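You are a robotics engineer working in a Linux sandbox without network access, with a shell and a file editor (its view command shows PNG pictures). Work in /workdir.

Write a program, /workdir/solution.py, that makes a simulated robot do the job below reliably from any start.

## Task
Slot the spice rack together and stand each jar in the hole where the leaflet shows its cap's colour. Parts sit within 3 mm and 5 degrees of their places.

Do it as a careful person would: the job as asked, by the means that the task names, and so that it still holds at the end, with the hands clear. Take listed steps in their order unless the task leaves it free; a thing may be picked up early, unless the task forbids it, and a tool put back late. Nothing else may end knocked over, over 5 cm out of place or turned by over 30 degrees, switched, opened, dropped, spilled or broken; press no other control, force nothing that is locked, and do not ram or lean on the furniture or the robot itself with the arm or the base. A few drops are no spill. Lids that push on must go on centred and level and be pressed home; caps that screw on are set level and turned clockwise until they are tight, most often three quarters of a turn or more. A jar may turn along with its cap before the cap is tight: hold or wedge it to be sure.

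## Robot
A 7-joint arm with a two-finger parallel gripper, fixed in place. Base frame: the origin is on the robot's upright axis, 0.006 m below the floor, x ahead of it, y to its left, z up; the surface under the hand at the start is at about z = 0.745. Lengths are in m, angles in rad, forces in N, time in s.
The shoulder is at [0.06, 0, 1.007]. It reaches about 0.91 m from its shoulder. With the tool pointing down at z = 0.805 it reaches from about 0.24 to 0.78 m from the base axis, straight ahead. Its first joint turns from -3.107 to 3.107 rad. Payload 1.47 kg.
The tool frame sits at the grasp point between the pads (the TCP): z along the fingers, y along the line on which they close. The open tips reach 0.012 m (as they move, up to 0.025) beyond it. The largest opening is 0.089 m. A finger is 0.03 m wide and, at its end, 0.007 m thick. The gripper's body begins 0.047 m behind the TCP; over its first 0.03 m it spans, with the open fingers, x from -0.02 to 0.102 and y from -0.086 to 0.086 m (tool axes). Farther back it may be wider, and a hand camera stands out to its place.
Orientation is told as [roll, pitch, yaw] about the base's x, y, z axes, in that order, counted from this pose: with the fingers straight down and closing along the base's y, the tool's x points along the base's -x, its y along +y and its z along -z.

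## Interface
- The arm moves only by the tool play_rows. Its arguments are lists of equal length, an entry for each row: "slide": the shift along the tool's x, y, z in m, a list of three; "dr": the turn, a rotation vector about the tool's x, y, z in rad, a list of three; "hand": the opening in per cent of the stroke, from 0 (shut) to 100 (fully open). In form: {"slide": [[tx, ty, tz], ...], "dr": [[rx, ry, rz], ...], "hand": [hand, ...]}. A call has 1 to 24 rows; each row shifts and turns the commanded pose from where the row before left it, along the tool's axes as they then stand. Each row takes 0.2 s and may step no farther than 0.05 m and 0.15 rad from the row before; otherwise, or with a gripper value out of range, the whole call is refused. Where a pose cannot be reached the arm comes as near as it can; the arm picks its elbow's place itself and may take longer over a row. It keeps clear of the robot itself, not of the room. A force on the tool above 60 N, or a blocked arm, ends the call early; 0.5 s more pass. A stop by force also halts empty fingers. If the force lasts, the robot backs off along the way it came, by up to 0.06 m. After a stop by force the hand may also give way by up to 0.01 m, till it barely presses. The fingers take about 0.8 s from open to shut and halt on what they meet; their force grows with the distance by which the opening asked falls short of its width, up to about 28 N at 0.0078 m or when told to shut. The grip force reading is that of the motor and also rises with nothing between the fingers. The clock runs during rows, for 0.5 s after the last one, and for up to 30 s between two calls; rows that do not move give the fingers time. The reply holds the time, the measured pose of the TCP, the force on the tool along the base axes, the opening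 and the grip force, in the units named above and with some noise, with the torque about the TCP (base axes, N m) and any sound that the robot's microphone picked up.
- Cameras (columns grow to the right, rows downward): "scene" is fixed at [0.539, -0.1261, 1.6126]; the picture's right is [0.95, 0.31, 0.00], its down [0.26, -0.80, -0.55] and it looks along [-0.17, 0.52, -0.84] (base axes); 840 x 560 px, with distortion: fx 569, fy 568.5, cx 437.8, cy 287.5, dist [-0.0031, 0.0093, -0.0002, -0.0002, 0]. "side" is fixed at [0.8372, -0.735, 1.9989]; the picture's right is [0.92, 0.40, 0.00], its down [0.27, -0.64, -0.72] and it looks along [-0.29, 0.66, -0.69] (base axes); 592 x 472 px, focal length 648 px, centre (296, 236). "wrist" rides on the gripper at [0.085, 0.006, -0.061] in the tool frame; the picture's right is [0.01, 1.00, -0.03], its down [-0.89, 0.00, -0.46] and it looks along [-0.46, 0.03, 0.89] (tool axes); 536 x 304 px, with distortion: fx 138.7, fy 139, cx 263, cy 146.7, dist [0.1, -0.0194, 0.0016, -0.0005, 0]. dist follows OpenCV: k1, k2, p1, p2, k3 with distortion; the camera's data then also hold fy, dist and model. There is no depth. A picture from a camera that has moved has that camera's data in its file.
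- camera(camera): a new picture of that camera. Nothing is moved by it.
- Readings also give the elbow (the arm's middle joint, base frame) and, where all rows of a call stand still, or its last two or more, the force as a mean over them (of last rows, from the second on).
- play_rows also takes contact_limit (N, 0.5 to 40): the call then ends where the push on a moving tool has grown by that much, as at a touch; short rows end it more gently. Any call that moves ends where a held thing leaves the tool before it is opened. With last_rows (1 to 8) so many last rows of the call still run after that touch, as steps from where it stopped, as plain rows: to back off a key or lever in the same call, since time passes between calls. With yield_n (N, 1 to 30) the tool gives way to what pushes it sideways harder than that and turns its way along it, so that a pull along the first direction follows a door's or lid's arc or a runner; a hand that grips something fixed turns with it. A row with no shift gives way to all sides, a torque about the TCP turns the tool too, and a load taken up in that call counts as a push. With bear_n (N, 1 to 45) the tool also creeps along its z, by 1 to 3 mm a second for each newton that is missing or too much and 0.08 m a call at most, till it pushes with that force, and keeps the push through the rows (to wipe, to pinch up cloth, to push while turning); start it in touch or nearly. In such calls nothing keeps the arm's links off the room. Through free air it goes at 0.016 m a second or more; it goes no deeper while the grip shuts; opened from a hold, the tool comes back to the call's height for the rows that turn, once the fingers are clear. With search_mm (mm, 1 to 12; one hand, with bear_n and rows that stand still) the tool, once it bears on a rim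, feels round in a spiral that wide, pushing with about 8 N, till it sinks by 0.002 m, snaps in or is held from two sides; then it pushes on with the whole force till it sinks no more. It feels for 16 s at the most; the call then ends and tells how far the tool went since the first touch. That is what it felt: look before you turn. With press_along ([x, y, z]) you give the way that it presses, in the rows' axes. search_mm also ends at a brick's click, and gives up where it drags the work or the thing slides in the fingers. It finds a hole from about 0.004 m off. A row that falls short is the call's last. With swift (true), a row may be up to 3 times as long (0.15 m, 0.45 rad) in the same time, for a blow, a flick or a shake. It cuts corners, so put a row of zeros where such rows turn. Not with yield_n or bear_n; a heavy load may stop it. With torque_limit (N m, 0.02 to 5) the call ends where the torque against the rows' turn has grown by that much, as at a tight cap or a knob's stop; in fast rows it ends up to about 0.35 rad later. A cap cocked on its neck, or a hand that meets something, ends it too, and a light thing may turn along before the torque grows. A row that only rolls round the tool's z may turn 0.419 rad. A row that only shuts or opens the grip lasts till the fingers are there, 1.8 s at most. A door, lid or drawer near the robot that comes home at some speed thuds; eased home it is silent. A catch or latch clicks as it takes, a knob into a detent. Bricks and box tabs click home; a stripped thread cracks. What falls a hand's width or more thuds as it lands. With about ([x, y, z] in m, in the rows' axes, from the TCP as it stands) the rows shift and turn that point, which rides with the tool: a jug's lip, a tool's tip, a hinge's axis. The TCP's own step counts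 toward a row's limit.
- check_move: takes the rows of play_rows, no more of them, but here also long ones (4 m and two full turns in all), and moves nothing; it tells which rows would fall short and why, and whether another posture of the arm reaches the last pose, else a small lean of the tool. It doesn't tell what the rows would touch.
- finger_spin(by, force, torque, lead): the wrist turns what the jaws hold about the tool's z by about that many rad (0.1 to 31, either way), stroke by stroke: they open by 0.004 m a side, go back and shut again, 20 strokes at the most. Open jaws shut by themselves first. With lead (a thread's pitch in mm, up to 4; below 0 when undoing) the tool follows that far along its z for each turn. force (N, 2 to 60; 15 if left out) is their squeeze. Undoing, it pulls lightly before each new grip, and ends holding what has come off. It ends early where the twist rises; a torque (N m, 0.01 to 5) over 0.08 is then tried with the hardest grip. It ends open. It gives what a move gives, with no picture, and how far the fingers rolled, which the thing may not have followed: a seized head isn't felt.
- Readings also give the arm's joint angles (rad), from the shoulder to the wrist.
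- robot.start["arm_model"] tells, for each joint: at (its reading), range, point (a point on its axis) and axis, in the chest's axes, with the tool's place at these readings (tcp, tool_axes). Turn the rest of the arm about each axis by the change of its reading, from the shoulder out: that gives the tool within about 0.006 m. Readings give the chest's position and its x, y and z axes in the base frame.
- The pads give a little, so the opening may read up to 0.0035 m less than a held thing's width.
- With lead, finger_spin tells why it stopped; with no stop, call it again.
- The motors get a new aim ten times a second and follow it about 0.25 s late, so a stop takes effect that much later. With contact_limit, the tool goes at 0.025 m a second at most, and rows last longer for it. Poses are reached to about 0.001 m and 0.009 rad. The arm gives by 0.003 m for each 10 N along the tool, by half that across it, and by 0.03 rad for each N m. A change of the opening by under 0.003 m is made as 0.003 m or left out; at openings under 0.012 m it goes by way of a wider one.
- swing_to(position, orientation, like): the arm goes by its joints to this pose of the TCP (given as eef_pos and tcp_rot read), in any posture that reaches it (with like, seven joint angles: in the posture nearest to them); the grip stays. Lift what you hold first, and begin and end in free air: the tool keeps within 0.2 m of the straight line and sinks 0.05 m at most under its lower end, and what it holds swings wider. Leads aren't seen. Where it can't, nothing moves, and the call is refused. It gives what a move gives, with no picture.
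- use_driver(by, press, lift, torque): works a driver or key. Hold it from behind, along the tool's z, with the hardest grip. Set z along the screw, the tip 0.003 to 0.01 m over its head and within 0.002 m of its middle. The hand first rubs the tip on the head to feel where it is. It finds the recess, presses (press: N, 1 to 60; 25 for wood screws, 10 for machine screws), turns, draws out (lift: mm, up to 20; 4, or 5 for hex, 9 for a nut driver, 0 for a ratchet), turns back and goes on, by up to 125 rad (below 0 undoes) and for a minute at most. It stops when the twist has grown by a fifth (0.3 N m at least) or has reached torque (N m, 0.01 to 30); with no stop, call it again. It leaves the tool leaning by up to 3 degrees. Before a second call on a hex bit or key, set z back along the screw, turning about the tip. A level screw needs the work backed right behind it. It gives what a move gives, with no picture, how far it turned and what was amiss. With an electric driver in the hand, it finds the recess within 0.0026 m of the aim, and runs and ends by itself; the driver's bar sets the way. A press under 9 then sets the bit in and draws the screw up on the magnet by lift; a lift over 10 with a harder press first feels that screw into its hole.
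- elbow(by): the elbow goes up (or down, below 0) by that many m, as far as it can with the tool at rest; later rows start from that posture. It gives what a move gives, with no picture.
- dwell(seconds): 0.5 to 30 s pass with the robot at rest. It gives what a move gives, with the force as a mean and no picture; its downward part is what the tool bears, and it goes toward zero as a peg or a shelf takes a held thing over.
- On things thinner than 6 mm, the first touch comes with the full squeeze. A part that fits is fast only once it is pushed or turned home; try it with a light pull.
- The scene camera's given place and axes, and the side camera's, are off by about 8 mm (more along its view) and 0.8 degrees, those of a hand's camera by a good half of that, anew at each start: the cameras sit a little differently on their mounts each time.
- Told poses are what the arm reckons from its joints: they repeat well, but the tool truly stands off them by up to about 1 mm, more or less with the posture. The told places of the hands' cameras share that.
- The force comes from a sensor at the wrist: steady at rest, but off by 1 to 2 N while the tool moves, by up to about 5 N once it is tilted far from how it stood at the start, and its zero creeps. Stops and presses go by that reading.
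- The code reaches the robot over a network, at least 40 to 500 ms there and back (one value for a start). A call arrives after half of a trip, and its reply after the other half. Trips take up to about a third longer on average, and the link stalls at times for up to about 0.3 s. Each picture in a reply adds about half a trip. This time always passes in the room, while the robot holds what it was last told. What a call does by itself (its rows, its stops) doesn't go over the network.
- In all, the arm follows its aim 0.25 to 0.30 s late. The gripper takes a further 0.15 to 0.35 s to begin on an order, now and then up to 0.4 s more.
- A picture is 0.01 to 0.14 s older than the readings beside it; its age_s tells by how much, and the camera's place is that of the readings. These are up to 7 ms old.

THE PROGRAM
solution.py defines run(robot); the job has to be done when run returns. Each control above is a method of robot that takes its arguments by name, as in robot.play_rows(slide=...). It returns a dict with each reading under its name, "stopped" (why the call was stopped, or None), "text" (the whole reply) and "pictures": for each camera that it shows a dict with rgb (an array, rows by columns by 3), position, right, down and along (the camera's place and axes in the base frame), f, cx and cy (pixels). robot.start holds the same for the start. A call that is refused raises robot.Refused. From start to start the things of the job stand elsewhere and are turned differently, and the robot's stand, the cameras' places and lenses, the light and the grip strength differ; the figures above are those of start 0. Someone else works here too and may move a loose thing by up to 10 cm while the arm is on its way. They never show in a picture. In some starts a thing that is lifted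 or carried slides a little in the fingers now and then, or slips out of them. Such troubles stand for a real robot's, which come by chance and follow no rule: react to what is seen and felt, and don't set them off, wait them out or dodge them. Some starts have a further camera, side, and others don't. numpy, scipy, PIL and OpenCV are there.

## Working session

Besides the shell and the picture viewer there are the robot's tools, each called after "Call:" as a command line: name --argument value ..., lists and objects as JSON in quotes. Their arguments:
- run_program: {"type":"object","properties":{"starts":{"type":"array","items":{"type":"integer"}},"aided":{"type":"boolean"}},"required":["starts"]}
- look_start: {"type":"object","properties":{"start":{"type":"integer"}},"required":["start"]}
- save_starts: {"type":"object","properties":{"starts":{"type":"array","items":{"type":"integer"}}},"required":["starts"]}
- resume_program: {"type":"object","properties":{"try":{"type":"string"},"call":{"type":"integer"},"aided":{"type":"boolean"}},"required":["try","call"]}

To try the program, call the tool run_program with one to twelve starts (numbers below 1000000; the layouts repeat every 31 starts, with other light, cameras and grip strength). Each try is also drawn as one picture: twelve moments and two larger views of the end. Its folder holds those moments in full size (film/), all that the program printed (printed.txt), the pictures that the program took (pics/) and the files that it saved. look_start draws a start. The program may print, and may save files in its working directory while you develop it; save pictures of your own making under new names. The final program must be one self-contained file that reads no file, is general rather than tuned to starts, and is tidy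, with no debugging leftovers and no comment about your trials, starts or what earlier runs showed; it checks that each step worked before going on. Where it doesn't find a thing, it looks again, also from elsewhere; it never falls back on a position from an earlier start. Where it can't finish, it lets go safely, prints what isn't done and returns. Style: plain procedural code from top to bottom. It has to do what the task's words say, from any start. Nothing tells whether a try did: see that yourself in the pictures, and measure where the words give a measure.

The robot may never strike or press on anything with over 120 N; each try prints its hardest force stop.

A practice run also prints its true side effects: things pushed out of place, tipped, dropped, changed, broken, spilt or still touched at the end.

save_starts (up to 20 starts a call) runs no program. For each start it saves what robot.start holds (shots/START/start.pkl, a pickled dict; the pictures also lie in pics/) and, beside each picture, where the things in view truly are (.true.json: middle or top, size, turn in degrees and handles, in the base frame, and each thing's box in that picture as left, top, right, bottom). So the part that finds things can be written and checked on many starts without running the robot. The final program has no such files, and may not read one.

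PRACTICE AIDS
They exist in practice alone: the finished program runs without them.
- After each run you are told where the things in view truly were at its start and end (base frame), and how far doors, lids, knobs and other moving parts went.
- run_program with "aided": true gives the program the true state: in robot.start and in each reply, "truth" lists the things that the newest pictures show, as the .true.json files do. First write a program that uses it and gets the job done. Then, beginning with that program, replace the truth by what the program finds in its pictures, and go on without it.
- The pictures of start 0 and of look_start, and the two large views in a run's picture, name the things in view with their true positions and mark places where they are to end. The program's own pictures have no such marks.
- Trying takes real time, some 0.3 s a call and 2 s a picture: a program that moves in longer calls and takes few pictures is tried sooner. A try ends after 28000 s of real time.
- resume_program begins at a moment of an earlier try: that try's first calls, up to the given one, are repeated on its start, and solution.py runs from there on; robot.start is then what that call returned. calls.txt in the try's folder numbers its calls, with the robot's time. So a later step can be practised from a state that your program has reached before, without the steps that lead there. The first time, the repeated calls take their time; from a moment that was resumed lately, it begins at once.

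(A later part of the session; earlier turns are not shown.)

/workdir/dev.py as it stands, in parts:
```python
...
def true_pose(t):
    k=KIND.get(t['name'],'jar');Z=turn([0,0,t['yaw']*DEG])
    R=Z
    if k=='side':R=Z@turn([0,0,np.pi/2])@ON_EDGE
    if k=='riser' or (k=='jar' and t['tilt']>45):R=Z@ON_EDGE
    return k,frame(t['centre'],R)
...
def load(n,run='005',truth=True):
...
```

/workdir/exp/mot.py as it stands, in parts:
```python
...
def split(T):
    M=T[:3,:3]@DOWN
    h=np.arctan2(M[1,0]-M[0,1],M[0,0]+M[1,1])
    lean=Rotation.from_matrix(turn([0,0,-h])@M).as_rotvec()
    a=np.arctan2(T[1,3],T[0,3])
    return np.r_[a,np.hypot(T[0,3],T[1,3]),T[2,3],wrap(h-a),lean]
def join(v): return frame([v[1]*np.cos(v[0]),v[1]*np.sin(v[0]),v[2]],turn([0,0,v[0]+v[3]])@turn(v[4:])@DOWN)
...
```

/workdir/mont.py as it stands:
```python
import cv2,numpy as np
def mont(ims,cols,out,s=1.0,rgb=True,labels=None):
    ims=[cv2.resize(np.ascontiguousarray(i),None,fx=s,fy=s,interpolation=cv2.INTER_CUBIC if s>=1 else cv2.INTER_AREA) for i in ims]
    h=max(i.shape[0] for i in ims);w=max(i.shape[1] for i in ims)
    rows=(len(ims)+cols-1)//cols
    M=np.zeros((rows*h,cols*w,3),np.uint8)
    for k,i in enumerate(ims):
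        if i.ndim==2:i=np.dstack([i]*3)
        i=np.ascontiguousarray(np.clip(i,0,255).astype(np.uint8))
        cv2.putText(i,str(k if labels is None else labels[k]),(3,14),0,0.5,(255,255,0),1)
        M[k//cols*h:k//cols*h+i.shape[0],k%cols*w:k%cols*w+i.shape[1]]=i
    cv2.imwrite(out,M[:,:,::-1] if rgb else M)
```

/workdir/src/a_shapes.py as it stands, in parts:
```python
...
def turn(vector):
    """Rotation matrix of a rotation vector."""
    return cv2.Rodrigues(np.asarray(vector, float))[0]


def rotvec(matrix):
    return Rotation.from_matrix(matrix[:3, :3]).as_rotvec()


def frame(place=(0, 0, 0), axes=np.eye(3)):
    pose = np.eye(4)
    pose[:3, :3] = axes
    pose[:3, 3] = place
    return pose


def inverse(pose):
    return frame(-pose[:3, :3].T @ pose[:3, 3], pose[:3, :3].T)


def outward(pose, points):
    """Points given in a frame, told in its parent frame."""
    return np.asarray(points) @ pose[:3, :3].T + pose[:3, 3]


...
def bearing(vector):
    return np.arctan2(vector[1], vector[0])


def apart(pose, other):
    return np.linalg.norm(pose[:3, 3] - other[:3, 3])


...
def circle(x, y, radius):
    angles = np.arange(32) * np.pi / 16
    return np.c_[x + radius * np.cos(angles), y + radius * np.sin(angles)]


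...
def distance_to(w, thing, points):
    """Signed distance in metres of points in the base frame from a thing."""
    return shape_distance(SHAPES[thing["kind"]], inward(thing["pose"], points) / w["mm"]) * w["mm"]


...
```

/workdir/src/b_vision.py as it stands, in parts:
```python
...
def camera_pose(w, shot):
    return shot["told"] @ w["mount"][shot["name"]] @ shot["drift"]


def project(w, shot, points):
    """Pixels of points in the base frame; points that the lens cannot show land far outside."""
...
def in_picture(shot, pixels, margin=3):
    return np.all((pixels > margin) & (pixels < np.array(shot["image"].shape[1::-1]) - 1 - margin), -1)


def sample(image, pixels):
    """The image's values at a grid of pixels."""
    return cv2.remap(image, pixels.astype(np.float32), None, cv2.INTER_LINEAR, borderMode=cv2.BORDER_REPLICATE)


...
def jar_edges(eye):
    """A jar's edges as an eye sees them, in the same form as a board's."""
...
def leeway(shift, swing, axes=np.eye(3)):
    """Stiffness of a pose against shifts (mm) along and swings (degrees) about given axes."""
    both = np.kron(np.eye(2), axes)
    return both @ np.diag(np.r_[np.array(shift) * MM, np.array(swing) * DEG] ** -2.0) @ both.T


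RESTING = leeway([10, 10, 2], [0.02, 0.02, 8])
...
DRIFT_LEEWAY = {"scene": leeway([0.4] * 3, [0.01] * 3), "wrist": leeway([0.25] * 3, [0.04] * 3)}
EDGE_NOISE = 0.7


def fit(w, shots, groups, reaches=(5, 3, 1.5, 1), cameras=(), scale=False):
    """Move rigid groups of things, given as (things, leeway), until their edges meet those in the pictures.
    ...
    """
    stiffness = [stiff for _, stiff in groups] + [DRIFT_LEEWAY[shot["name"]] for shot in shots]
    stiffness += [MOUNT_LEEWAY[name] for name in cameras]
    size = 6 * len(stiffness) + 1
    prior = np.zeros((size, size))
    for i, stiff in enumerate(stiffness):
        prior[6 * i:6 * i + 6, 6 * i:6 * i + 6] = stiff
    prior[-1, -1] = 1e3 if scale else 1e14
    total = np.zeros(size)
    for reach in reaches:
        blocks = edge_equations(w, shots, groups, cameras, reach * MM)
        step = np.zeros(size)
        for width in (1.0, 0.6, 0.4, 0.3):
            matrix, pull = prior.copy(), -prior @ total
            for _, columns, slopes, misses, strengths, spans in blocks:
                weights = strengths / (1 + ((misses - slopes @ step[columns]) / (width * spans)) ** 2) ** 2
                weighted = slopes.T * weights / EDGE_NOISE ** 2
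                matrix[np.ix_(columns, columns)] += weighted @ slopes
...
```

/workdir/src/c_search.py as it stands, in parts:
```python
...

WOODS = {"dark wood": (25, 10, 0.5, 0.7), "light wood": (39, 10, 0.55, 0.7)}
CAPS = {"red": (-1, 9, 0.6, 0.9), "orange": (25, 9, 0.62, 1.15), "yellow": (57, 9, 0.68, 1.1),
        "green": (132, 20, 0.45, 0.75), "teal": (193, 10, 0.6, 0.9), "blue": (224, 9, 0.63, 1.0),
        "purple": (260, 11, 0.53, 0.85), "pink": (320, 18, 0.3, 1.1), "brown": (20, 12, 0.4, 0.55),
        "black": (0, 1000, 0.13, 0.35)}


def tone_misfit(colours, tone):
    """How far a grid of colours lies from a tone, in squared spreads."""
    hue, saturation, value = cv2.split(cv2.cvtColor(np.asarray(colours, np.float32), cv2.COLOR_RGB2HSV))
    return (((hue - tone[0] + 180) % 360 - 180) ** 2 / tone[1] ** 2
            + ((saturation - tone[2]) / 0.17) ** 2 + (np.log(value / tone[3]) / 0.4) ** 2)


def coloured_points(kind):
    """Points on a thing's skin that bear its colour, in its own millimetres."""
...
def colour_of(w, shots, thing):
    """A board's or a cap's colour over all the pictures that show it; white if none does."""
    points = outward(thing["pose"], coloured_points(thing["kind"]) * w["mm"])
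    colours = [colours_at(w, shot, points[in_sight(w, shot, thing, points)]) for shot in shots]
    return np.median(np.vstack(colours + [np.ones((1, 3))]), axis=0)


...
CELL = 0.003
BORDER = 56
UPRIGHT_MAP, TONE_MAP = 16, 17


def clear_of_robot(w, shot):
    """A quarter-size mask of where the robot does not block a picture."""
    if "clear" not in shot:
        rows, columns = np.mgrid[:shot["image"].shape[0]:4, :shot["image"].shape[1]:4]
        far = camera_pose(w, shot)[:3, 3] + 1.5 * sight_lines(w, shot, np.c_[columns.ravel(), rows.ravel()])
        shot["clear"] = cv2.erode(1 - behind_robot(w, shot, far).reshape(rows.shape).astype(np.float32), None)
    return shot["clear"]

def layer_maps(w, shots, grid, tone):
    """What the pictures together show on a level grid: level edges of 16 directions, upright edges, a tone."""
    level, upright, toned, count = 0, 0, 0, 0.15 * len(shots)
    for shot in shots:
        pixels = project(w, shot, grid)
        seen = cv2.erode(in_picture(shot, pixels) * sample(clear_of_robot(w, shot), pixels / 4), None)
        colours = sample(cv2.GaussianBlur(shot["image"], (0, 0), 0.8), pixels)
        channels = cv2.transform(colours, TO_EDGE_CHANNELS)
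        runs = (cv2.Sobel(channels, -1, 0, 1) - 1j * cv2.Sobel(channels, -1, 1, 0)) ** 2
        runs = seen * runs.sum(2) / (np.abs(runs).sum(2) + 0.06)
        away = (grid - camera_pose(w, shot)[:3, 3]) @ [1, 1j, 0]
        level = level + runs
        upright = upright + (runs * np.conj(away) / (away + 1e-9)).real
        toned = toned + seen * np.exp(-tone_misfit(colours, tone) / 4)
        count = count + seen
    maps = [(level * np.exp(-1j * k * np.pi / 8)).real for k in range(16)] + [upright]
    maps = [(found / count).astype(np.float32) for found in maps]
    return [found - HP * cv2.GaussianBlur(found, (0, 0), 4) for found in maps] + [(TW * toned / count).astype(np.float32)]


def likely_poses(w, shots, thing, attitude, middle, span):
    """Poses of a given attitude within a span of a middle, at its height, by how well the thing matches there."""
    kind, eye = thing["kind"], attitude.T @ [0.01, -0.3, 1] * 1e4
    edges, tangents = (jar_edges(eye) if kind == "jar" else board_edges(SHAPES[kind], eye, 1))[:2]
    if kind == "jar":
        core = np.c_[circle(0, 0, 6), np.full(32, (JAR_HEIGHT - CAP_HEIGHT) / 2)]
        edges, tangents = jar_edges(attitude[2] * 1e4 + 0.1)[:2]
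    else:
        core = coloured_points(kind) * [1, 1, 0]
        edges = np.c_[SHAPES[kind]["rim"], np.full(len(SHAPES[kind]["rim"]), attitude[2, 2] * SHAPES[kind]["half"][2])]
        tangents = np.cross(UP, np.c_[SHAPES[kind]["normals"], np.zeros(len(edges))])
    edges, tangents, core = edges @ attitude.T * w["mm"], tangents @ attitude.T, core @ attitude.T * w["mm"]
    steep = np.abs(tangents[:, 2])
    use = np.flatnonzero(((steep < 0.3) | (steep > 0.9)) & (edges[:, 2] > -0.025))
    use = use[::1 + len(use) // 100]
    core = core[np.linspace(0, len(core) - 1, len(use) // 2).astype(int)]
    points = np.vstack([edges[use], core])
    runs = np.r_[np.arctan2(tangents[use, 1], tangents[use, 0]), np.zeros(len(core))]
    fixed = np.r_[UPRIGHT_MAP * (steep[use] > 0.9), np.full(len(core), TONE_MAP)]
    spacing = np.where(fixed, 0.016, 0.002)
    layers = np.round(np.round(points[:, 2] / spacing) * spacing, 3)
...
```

```bash
cd /workdir && python3 - <<'E'
s=open('src/c_search.py').read()
a=s.index('def layer_maps');
s=s[:a]+'''def layer_maps(w, shots, grid, tone):
    """What the pictures together show on a level grid: level edges of 16 directions, upright edges, a tone."""
    level, upright, toned, count = 0, 0, 0, 0.15 * len(shots)
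    for shot in shots:
        pixels = project(w, shot, grid)
        seen = cv2.erode(in_picture(shot, pixels) * sample(clear_of_robot(w, shot), pixels / 4), None)
        colours = sample(cv2.GaussianBlur(shot["image"], (0, 0), 0.8), pixels)
        channels = cv2.transform(colours, TO_EDGE_CHANNELS)
        runs = (cv2.Sobel(channels, -1, 0, 1) - 1j * cv2.Sobel(channels, -1, 1, 0)) ** 2
        runs = seen * runs.sum(2) / (np.abs(runs).sum(2) + 0.06)
        away = (grid - camera_pose(w, shot)[:3, 3]) @ [1, 1j, 0]
        level = level + runs
        upright = upright + (runs * np.conj(away) / (away + 1e-9)).real
        toned = toned + 2 * seen * np.exp(-tone_misfit(colours, tone) / 4)
        count = count + seen
    maps = [(level * np.exp(-1j * k * np.pi / 8)).real for k in range(16)] + [upright, toned]
    maps = [(summed / count).astype(np.float32) for summed in maps]
    return [edges - 0.7 * cv2.GaussianBlur(edges, (0, 0), 4) for edges in maps[:-1]] + maps[-1:]


def template(w, kind, attitude):
    """A thing's telltale points about its middle, the directions of its edges there, and the maps they belong in."""
    shape = SHAPES[kind]
    if kind == "jar":
        edges, tangents = jar_edges(attitude[2] * 1e4 + 0.1)[:2]
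        core = np.c_[circle(0, 0, 6), np.full(32, (JAR_HEIGHT - CAP_HEIGHT) / 2)]
    else:
        edges = np.c_[shape["rim"], np.full(len(shape["rim"]), attitude[2, 2] * shape["half"][2])]
        tangents = np.cross(UP, np.c_[shape["normals"], np.zeros(len(edges))])
        core = coloured_points(kind) * [1, 1, 0]
    edges, tangents, core = edges @ attitude.T, tangents @ attitude.T, core @ attitude.T
    steep = np.abs(tangents[:, 2])
    use = np.flatnonzero(((steep < 0.3) | (steep > 0.9)) & (edges[:, 2] > -25))
    use = use[::1 + len(use) // 100]
    core = core[np.linspace(0, len(core) - 1, len(use) // 2).astype(int)]
    return (np.vstack([edges[use], core]) * w["mm"], np.r_[bearing(tangents[use].T), np.zeros(len(core))],
            np.r_[UPRIGHT_MAP * (steep[use] > 0.9), np.full(len(core), TONE_MAP)])


def likely_poses(w, shots, thing, attitude, middle, span):
    """Poses of one attitude, level with a middle and within a span of it, ranked by how well a thing matches."""
    points, runs, fixed_maps = template(w, thing["kind"], attitude)
    spacing = np.where(fixed_maps, 0.016, 0.002)
    layers = np.round(np.round(points[:, 2] / spacing) * spacing, 3)
    line = np.arange(-BORDER - span // CELL, BORDER + span // CELL + 1) * CELL
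    grid = middle + np.stack(np.meshgrid(line, line, 0.0), -1)[:, :, 0]
    maps = {z: layer_maps(w, shots, grid + z * UP, TONES[thing["tone"]]) for z in set(layers)}
    size = len(line) - 2 * BORDER
    best, best_yaw = np.full((size, size), -np.inf, np.float32), np.zeros((size, size))
    for yaw in np.arange(0, 2 * np.pi, 1.5 * CELL / np.abs(points[:, :2]).max()):
        cells = BORDER + np.round(points @ turn(yaw * UP).T / CELL).astype(int)
        numbers = np.where(fixed_maps, fixed_maps, np.round((runs + yaw) * 16 / np.pi).astype(int) % 16)
        score = np.zeros_like(best)
        for (x, y, _), z, number in zip(cells, layers, numbers):
            score += maps[z][number][y:y + size, x:x + size]
        best_yaw[score > best] = yaw
        best = np.maximum(best, score)
    peaks = sorted(map(tuple, np.argwhere(best == ndimage.maximum_filter(best, 7))), key=lambda peak: -best[peak])
    return [frame(grid[y + BORDER, x + BORDER], turn(best_yaw[y, x] * UP) @ attitude) for y, x in peaks[:40]]


def overlaps(w, thing, pose):
    """Whether a thing at this pose would share its room with one that is known."""
    shape = SHAPES[thing["kind"]]
    flat = shape["inner"]
    points = outward(pose, np.vstack([np.c_[flat, np.full(len(flat), z * shape["half"][2])]
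                                      for z in (-0.7, 0, 0.7)]) * w["mm"])
    return any(np.mean(distance_to(w, other, points) < 0.001) > 0.08
               for other in w["things"] if other is not thing and other["pose"] is not None)


def merit(w, shots, thing):
    """How well a thing that has just been fitted is borne out by its edges and its colour."""
    misfit = tone_misfit([[colour_of(w, shots, thing)]], TONES[thing["tone"]]).item()
    return thing["support"] * np.exp(-misfit / 30)


def best_match(w, shots, thing, poses, stiffness):
    """Fit a thing from each of several poses; gives the best merit and its pose."""
    trials = [(0, None)]
    for pose in poses:
        thing["pose"] = pose
        fit(w, shots, [([thing], stiffness)], (6, 4, 2, 1))
        if not overlaps(w, thing, thing["pose"]):
            trials.append((merit(w, shots, thing), thing["pose"]))
    thing["pose"] = None
    trace("match", thing["name"], np.round([t[0] for t in trials[1:]], 2))
    return max(trials, key=lambda trial: trial[0])


def search(w, shots, things, middle, span):
    """Find those of the things whose places are unknown, first as they should stand, then as they might lie."""
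    for rank in range(3):
        for thing in things:
            if thing["pose"] is None and rank < len(RESTS[thing["kind"]]):
                attitude, height = RESTS[thing["kind"]][rank]
                poses = likely_poses(w, shots, thing, attitude, np.r_[middle[:2], w["table"] + height * w["mm"]], span)
                poses = [pose for pose in poses if not overlaps(w, thing, pose)][:3]
                if rank and thing["kind"] == "jar":
                    poses += [pose @ frame(axes=FACE_DOWN) for pose in poses]
                found, pose = best_match(w, shots, thing, poses, TUMBLED if rank and thing["kind"] != "jar" else RESTING)
                if found > ENOUGH[thing["kind"]]:
                    thing["pose"] = pose
        sort_out_caps(w, shots, [thing for thing in things if thing["kind"] == "jar"])


def sort_out_caps(w, shots, jars):
    """Share out the places found among the jars so that the caps' colours agree best."""
    found = [jar for jar in jars if jar["pose"] is not None]
    if found:
        colours, poses = [[colour_of(w, shots, jar) for jar in found]], [jar["pose"] for jar in found]
        pairs = dict(zip(*linear_sum_assignment([tone_misfit(colours, TONES[jar["tone"]])[0] for jar in jars])))
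        for i, jar in enumerate(jars):
            jar["pose"] = poses[pairs[i]] if i in pairs else None


def find_foot(w, shot):
    """Look for the rack's foot, at all sizes of the kit, in one picture."""
    foot, camera = w["foot"], camera_pose(w, shot)
    middle = camera[:3, 3] + camera[:3, 2] * (w["table"] + 0.009 - camera[2, 3]) / camera[2, 2]
    trials = []
    for scale in np.linspace(0.9, 1.1, 7):
        w["mm"] = scale * MM
        poses = likely_poses(w, [shot], foot, FLAT, middle, 0.3)[:3]
        trials.append(best_match(w, [shot], foot, poses, LEVEL) + (w["mm"],))
    found, pose, w["mm"] = max(trials, key=lambda trial: trial[0])
    if found > ENOUGH["foot"]:
        foot["pose"] = pose
'''
s=s.replace('''WOODS = {"dark wood": (25, 10, 0.5, 0.7), "light wood": (39, 10, 0.55, 0.7)}
''','').replace('''        "black": (0, 1000, 0.13, 0.35)}
''','''        "black": (0, 1000, 0.13, 0.35)}
TONES = {"dark wood": (26, 10, 0.42, 0.72), "light wood": (38, 9, 0.42, 0.72), **CAPS}
''').replace('''UPRIGHT_MAP, TONE_MAP = 16, 17
''','''UPRIGHT_MAP, TONE_MAP = 16, 17
ENOUGH = {"foot": 0.4, "holder": 0.45, "shelf": 0.4, "side": 0.35, "riser": 0.4, "jar": 0.4}
RESTS = {"foot": [(FLAT, FOOT_HEIGHT / 2)],
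         "holder": [(FLAT, TRAY + BATTEN + BOARD / 2), (FLAT, BOARD)],
         "shelf": [(FLAT, TRAY + BATTEN + BOARD / 2), (FLAT, BOARD)],
         "side": [(ON_EDGE, TRAY + SIDE_HEIGHT / 2), (FLAT, TRAY), (FACE_DOWN, TRAY)],
         "riser": [(ON_EDGE, TRAY + RISER_HEIGHT / 2), (FLAT, TRAY)],
         "jar": [(FLAT, (TRAY + JAR_HEIGHT) / 2), (ON_EDGE, TRAY / 2 + JAR_RADIUS)]}
''')
open('src/c_search.py','w').write(s)
s=open('dev.py').read()
s+='''
def trace(*a): print(*a)
NAMES=dict(paprika='red',chilli='orange',turmeric='yellow',basil='green',ginger='teal',salt='blue',sumac='purple',garlic='pink',cumin='brown',pepper='black')
def kit():
    return [dict(kind=k,tone=t,name=k,pose=None) for k,t in [('foot','dark wood'),('holder','light wood'),('holder','light wood'),('riser','light wood'),('side','light wood'),('side','light wood'),('shelf','dark wood')]]+[dict(kind='jar',tone=c,name=c,pose=None) for c in CAPS]
def compare(w,T):
    s=''
    for t in w['things']:
        if t['pose'] is None: s+=' %s:NONE'%t['name'];continue
        c=[true_pose(u)[1] for u in T if true_pose(u)[0]==t['kind'] and (t['kind']!='jar' or NAMES[u['name'].split()[0]]==t['tone'])]
        if not c: s+=' %s:?'%t['name'];continue
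        p=min(c,key=lambda p:apart(p,t['pose']));ax=2 if t['kind']=='jar' else 0
        d=p[:3,ax]@t['pose'][:3,ax]
        if t['kind'] in('holder','shelf','riser'):d=abs(d)
        s+=' %s:%.1f/%.0f'%(t['name'][:3],apart(p,t['pose'])*1000,np.arccos(np.clip(d,-1,1))/DEG)
    return s
'''
open('dev.py','w').write(s)
E
cat > t_search.py <<'E'
exec(open('dev.py').read())
LOG=[]
def trace(*a): LOG.append('%s%s'%(a[1][:3],','.join('%d'%(x*100) for x in a[2])))
for n in [int(a) for a in sys.argv[1:]]:
    w,shots,T=load(n,truth=False);w['things']=kit();w['foot']=foot=w['things'][0];w['table']=0.742
    t0=time.time();LOG.clear()
    find_foot(w,shots[-1]);t1=time.time()
    print(n,'foot %.0fs'%(t1-t0),'scale',w['mm']*270/T[0]['size'][0],compare(dict(things=[foot]),T),' '.join(LOG));LOG.clear()
    fit(w,shots,[([foot],leeway([10,10,10],[.02,.02,5]))],(16,12,8,5,3,1.5),('wrist','scene'),True)
    w['table']=foot['pose'][2,3]-9*w['mm']
    search(w,shots,w['things'],foot['pose'][:3,3],0.45)
    print('  %.0fs'%(time.time()-t1),' '.join(LOG));print('  ',compare(w,T))
E
export OMP_NUM_THREADS=1 OPENBLAS_NUM_THREADS=1; python3 t_search.py 1 2 3 6 7 > o1.txt 2>&1 & python3 t_search.py 9 10 11 13 15; wait; cat o1.txt
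```

```text
9 foot 2s scale 1.0227272727272727  foo:8.6/1 foo44,45,15 foo65,48,33 foo78,55,34 foo92,36,63 foo85,62,32 foo61,54,52 foo48,52,25
  27s hol80,69,59 hol69,49,51 ris86,22,21 sid74,68,41 sid68,28 she83 red78,52,26 ora75,61,0 yel77,0,0 gre76,38,55 tea77,57,1 blu78,38,4 pur81,40,36 pin81,21,33 bro56,28,28 bla67,8,12
    foo:1.1/0 hol:1.5/0 hol:1.4/0 ris:2.4/0 sid:1.5/1 sid:1.1/1 she:0.3/0 red:2.0/0 ora:0.7/0 yellow:? gre:0.5/0 tea:0.7/0 blu:0.9/0 pur:1.2/0 pin:0.6/0 bro:1.3/0 bla:1.5/0
10 foot 2s scale 1.0257352941176472  foo:19.6/1 foo38,15,18 foo35,50,32 foo39,39,32 foo52,41,35 foo73,27,28 foo60,40,41 foo45,53,28
  29s hol82,70,64 hol70,52,51 ris87,37,53 sid45,75,32 sid45,20,23 she77,36 red64,48,44 ora61,56,48 yel74,0,0 gre68,53,33 tea70,51,0 blu75,31,0 pur1,24,31 pin75,37,13 bro60,28,26 bla56,20,8 pur60,24,23,10,15,3
    foo:7.9/0 hol:5.1/0 hol:3.8/1 ris:5.3/0 sid:2.0/1 sid:13.0/14 she:5.8/1 red:6.1/0 ora:5.9/0 yellow:? gre:6.5/0 tea:4.3/0 blu:5.1/0 pur:5.5/179 pin:5.0/0 bro:3.6/0 bla:4.3/0
11 foot 2s scale 1.0  foo:7.2/1 foo43,22,31 foo45,27,31 foo66,36,33 foo80,39,39 foo63,38,28 foo46,31,31 foo37,39,28
  28s hol79,84,56 hol79,56,56 ris88,53,31 sid80,72,31 sid72,19,14 she90,54 red76,25,28 ora69,61,0 yel88,3,0 gre82,56,5 tea85,1,51 blu79,3,43 pur80,35,1 pin85,44,14 bro74,27,37 bla83,15,21
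    foo:1.1/0 hol:1.0/0 hol:1.3/0 ris:0.3/0 sid:0.7/0 sid:0.6/0 she:0.9/0 red:0.3/0 ora:0.3/0 yel:0.8/0 gre:0.8/0 tea:0.4/0 blu:0.7/0 pur:0.9/0 pin:0.7/0 bro:0.2/0 black:?
13 foot 2s scale 1.0257352941176472  foo:29.3/1 foo36,22,27 foo49,50,24 foo40,39,35 foo40,31,28 foo80,50,47 foo65,38,49 foo46,31,42
  44s hol45,33,30 hol45,33,30 ris53,32,22 sid28,18,22 sid28,18,22 she60,15,20 red40,35,38 ora56,24,34 yel47,27,0 gre32,33,24 tea28,20,35 blu33,16,20 pur32,35,0 pin34,3,18 bro28,34,30 bla34,47,19 hol28,19,20 hol28,19,20 sid20,18,42 sid20,18,17 gre18,13,19,14,16,23 tea0,0,0,0,0,12 blu0,0,0,23,21,0 pur0,1,0,0,2,0 pin15,17,18,10,10,19 bro28,25,22,28,0,0 sid23,15,17
    foo:14.5/0 holder:NONE holder:NONE ris:14.8/0 sid:141.3/1 side:NONE she:15.0/0 red:10.1/0 ora:6.7/0 yel:5.1/0 green:NONE teal:NONE blue:NONE purple:NONE pink:NONE brown:NONE bla:20.4/0
15 foot 3s scale 0.9896907216494849  foo:26.1/1 foo45,24,33 foo53,30,33 foo47,27,28 foo48,26,30 foo72,47,44 foo78,54,47 foo46,28,32
  27s hol73,84,53 hol73,53,54 ris87,64,25 sid76,57,30 sid57,13,11 she83,44,18 red74,37,23 ora73,59,0 yel86,0,1 gre83,31,6 tea76,48,0 blu66,2,34 pur55,31,40 pin83,23,39 bro55,24,24 bla73,28,20
    foo:6.7/0 hol:5.6/0 hol:6.0/0 ris:4.4/0 sid:6.4/0 sid:6.6/0 she:5.9/1 red:5.6/0 ora:5.4/0 yellow:? gre:4.9/0 tea:6.1/0 blu:6.3/0 pur:5.0/0 pin:5.5/0 bro:12.9/0 bla:5.2/0
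1 foot 2s scale 0.980544747081712  foo:16.5/1 foo73,48,27 foo88,40,49 foo56,34,42 foo50,33,40 foo54,48,35 foo38,34,28 foo38,27,15
  27s hol78,86,59 hol78,59,55 ris76,26,35 sid76,74,36 sid74,13,15 she90,14,18 red82,45,15 ora87,45,15 yel83,2,0 gre77,65,8 tea87,0,56 blu75,2,46 pur78,28,1 pin93,48,16 bro82,23,24 bla67,11,9
    foo:0.9/0 hol:1.7/0 hol:1.5/0 ris:1.4/0 sid:1.1/0 sid:1.5/0 she:1.8/0 red:0.9/0 ora:0.7/0 yel:0.9/0 gre:1.5/0 tea:1.2/0 blu:0.9/0 pur:0.9/0 pin:1.4/0 bro:0.7/0 black:?
2 foot 2s scale 1.0257352941176472  foo:26.6/0 foo30,34,39 foo54,48,25 foo45,47,33 foo55,35,39 foo89,52,55 foo60,45,37 foo57,28,38
  28s hol54,38,49 hol49,35,33 ris65,28,22 sid56,14,41 sid41,26 she59,34 red67,18,28 ora45,41,0 yel51,0,0 gre49,34,27 tea41,41,0 blu47,0,32 pur57,8,25 pin43,14,28 bro30,46,23 bla51,18,13
    foo:17.5/1 hol:7.2/0 hol:11.4/1 ris:7.7/0 sid:5.2/1 sid:8.0/1 she:6.3/1 red:11.5/0 ora:5.3/0 yel:7.7/0 gre:7.3/0 tea:5.0/0 blu:7.7/0 pur:13.3/0 pin:4.7/0 bro:15.9/0 black:?
3 foot 2s scale 1.0000000000000004  foo:9.8/1 foo37,38,32 foo38,33,28 foo32,41,31 foo53,43,28 foo62,45,54 foo89,44,45 foo64,39,43
  28s hol81,81,60 hol81,60,63 ris90,43,45 sid74,80,34 sid74,31 she94 red78,23,24 ora74,59,0 yel82,0,0 gre79,41,21 tea85,63,18 blu85,47,4 pur85,41,2 pin84,20,56 bro26,78,19 bla72,8,9
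    foo:0.8/0 hol:1.2/0 hol:0.6/0 ris:1.2/0 sid:0.4/0 sid:0.5/0 she:1.2/0 red:1.4/0 ora:0.5/0 yel:0.2/0 gre:0.7/0 tea:0.6/0 blu:0.7/0 pur:0.4/0 pin:0.5/0 bro:0.3/0 black:?
6 foot 3s scale 1.0357142857142858  foo:15.9/0 foo40,31,32 foo73,56,46 foo83,48,44 foo59,34,19 foo48,30,32 foo43,49,41 foo48,44,31
  29s hol79,79,57 hol79,57,61 ris75,47,42 sid80,73,40 sid73,21 she87 red64,0,0 ora89,0,71 yel83,0,0 gre65,41,21 tea64,19,0 blu50,1,0 pur25,1,40 pin88,45,23 bro83,31,28 bla77,27,12 gre21,26,25,38,7,6
    foo:1.7/0 hol:2.0/1 hol:2.4/0 ris:3.1/0 sid:0.6/0 sid:0.4/0 she:2.0/0 red:5.3/0 ora:2.8/0 yel:2.0/0 green:NONE tea:1.7/0 blu:1.1/0 pur:2.2/0 pin:1.7/0 bro:1.8/0 black:?
7 foot 2s scale 1.0077220077220077  foo:15.8/1 foo49,46,36 foo53,27,39 foo73,46,55 foo62,35,57 foo54,36,40 foo42,45,42 foo35,38,41
  28s hol76,66,57 hol66,49,50 ris83,27,34 sid62,70,20 sid62,16,17 she83,9 red77,62,41 ora83,61,53 yel73,0,0 gre87,59,41 tea81,64,18 blu87,48,1 pur84,1,22 pin75,42,19 bro73,28,24 bla73,13,10
    foo:1.6/0 hol:1.7/0 hol:1.7/1 ris:3.1/1 sid:2.1/0 sid:1.3/0 she:1.3/0 red:1.5/0 ora:1.4/0 yellow:? gre:1.3/0 tea:1.2/0 blu:1.3/0 pur:2.0/0 pin:1.4/0 bro:2.1/0 bla:2.0/0
```

```bash
cd /workdir && python3 - <<'E'
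s=open('src/c_search.py').read()
a=s.index('def find_foot');
s=s[:a]+'''def spot_foot(w, shot):
    """The pose at which one picture alone shows the rack's foot, and the kit's scale with it; None if it does not."""
    foot = dict(w["foot"])
    alone = dict(w, things=[foot])
    camera = camera_pose(w, shot)
    distance = (w["table"] + FOOT_HEIGHT / 2 * MM - camera[2, 3]) / camera[2, 2]
    trials = []
    for scale in np.linspace(0.85, 1.15, 10):
        alone["mm"] = scale * MM
        poses = likely_poses(alone, [shot], foot, FLAT, camera[:3, 3] + camera[:3, 2] * distance, 0.35 * distance)
        trials.append(best_match(alone, [shot], foot, poses[:2], RESTING) + (alone["mm"],))
    found, pose, scale = max(trials, key=lambda trial: trial[0])
    trace("spot", "foot", [found])
    return (pose, scale) if found > ENOUGH["foot"] else None


def calibrate(w, shots):
    """Fit the foot, the kit's scale and the cameras' mounts to pictures of the foot from all round."""
    spots = [(shot, spot_foot(w, shot)) for shot in shots]
    spots = [(shot, *spot) for shot, spot in spots if spot]
    agreeing = max(([spot for spot in spots if apart(spot[1], pose) < 0.05 and spot[1][:3, 0] @ pose[:3, 0] > 0.99]
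                    for _, pose, _ in spots), key=len, default=[])
    if len(agreeing) < 5:
        return False
    foot = w["foot"]
    foot["pose"], w["mm"] = agreeing[0][1], np.median([scale for _, _, scale in agreeing])
    for shot, pose, scale in agreeing:
        seen = inverse(camera_pose(w, shot)) @ pose
        seen[:3, 3] *= w["mm"] / scale
        shot["drift"] = inverse(camera_pose(w, shot)) @ foot["pose"] @ inverse(seen)
    fit(w, [shot for shot, _, _ in agreeing], [([foot], leeway([20] * 3, [0.02, 0.02, 5]))], (4, 4, 3, 2, 1.5), CAMERAS, True)
    w["table"] = foot["pose"][2, 3] - FOOT_HEIGHT / 2 * w["mm"]
    trace("cal", "agree", [len(agreeing) / 100, foot["support"]])
    return foot["support"] > ENOUGH["foot"]
'''
s=s.replace('"foot": 0.4,','"foot": 0.55,')
open('src/c_search.py','w').write(s)
s=open('src/b_vision.py').read()
s=s.replace('''    total = np.zeros(size)
    for reach''','''    begun = [np.eye(4)] * len(groups) + [shot["drift"] for shot in shots] + [w["mount"][name] for name in cameras]
    total = np.r_[np.ravel([(pose[:3, 3], rotvec(pose)) for pose in begun]), 0]
    for reach''')
s=s.replace('''EDGE_NOISE = 0.7
''','''EDGE_NOISE = 0.7
CAMERAS = ("wrist", "scene")
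''')
open('src/b_vision.py','w').write(s)
E
cat > t_search.py <<'E'
exec(open('dev.py').read())
LOG=[]
def trace(*a): LOG.append('%s%s'%(a[1][:3],','.join('%d'%(x*100) for x in a[2])))
for n in [int(a) for a in sys.argv[1:]]:
    w,shots,T=load(n,truth=False);w['things']=kit();w['foot']=foot=w['things'][0];w['table']=0.742
    t0=time.time();LOG.clear()
    calibrate(w,shots[:8]+shots[-1:]);t1=time.time()
    print(n,'foot %.0fs'%(t1-t0),'scale %.4f'%(w['mm']*270/T[0]['size'][0]),compare(dict(things=[foot]),T),' '.join(LOG));LOG.clear()
    search(w,shots,w['things'],foot['pose'][:3,3],0.45)
    fit(w,shots,[([t],RESTING) for t in w['things'] if t['pose'] is not None],(2,1.5,1),CAMERAS,True)
    print('  %.0fs'%(time.time()-t1),' '.join(LOG));print('  ',compare(w,T))
    pickle.dump({k:w[k] for k in('things','mm','mount','table')},open(f'v/found{n}.pkl','wb'))
E
export OMP_NUM_THREADS=1 OPENBLAS_NUM_THREADS=1; python3 t_search.py 2 6 7 > o1.txt 2>&1 & python3 t_search.py 10 13 15; wait; cat o1.txt
```

```text
Traceback (most recent call last):
  File "/workdir/t_search.py", line 7, in <module>
    calibrate(w,shots[:8]+shots[-1:]);t1=time.time()
    ~~~~~~~~~^^^^^^^^^^^^^^^^^^^^^^^^
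  File "/workdir/src/c_search.py", line 194, in calibrate
    spots = [(shot, spot_foot(w, shot)) for shot in shots]
                    ~~~~~~~~~^^^^^^^^^
  File "/workdir/src/c_search.py", line 185, in spot_foot
    poses = likely_poses(alone, [shot], foot, FLAT, camera[:3, 3] + camera[:3, 2] * distance, 0.35 * distance)
  File "/workdir/src/c_search.py", line 114, in likely_poses
    score += maps[z][number][y:y + size, x:x + size]
ValueError: operands could not be broadcast together with shapes (65,65) (65,0) (65,65) Traceback (most recent call last):
  File "/workdir/t_search.py", line 7, in <module>
    calibrate(w,shots[:8]+shots[-1:]);t1=time.time()
    ~~~~~~~~~^^^^^^^^^^^^^^^^^^^^^^^^
  File "/workdir/src/c_search.py", line 194, in calibrate
    spots = [(shot, spot_foot(w, shot)) for shot in shots]
                    ~~~~~~~~~^^^^^^^^^
  File "/workdir/src/c_search.py", line 185, in spot_foot
    poses = likely_poses(alone, [shot], foot, FLAT, camera[:3, 3] + camera[:3, 2] * distance, 0.35 * distance)
  File "/workdir/src/c_search.py", line 114, in likely_poses
    score += maps[z][number][y:y + size, x:x + size]
ValueError: operands could not be broadcast together with shapes (67,67) (67,0) (67,67) 
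```

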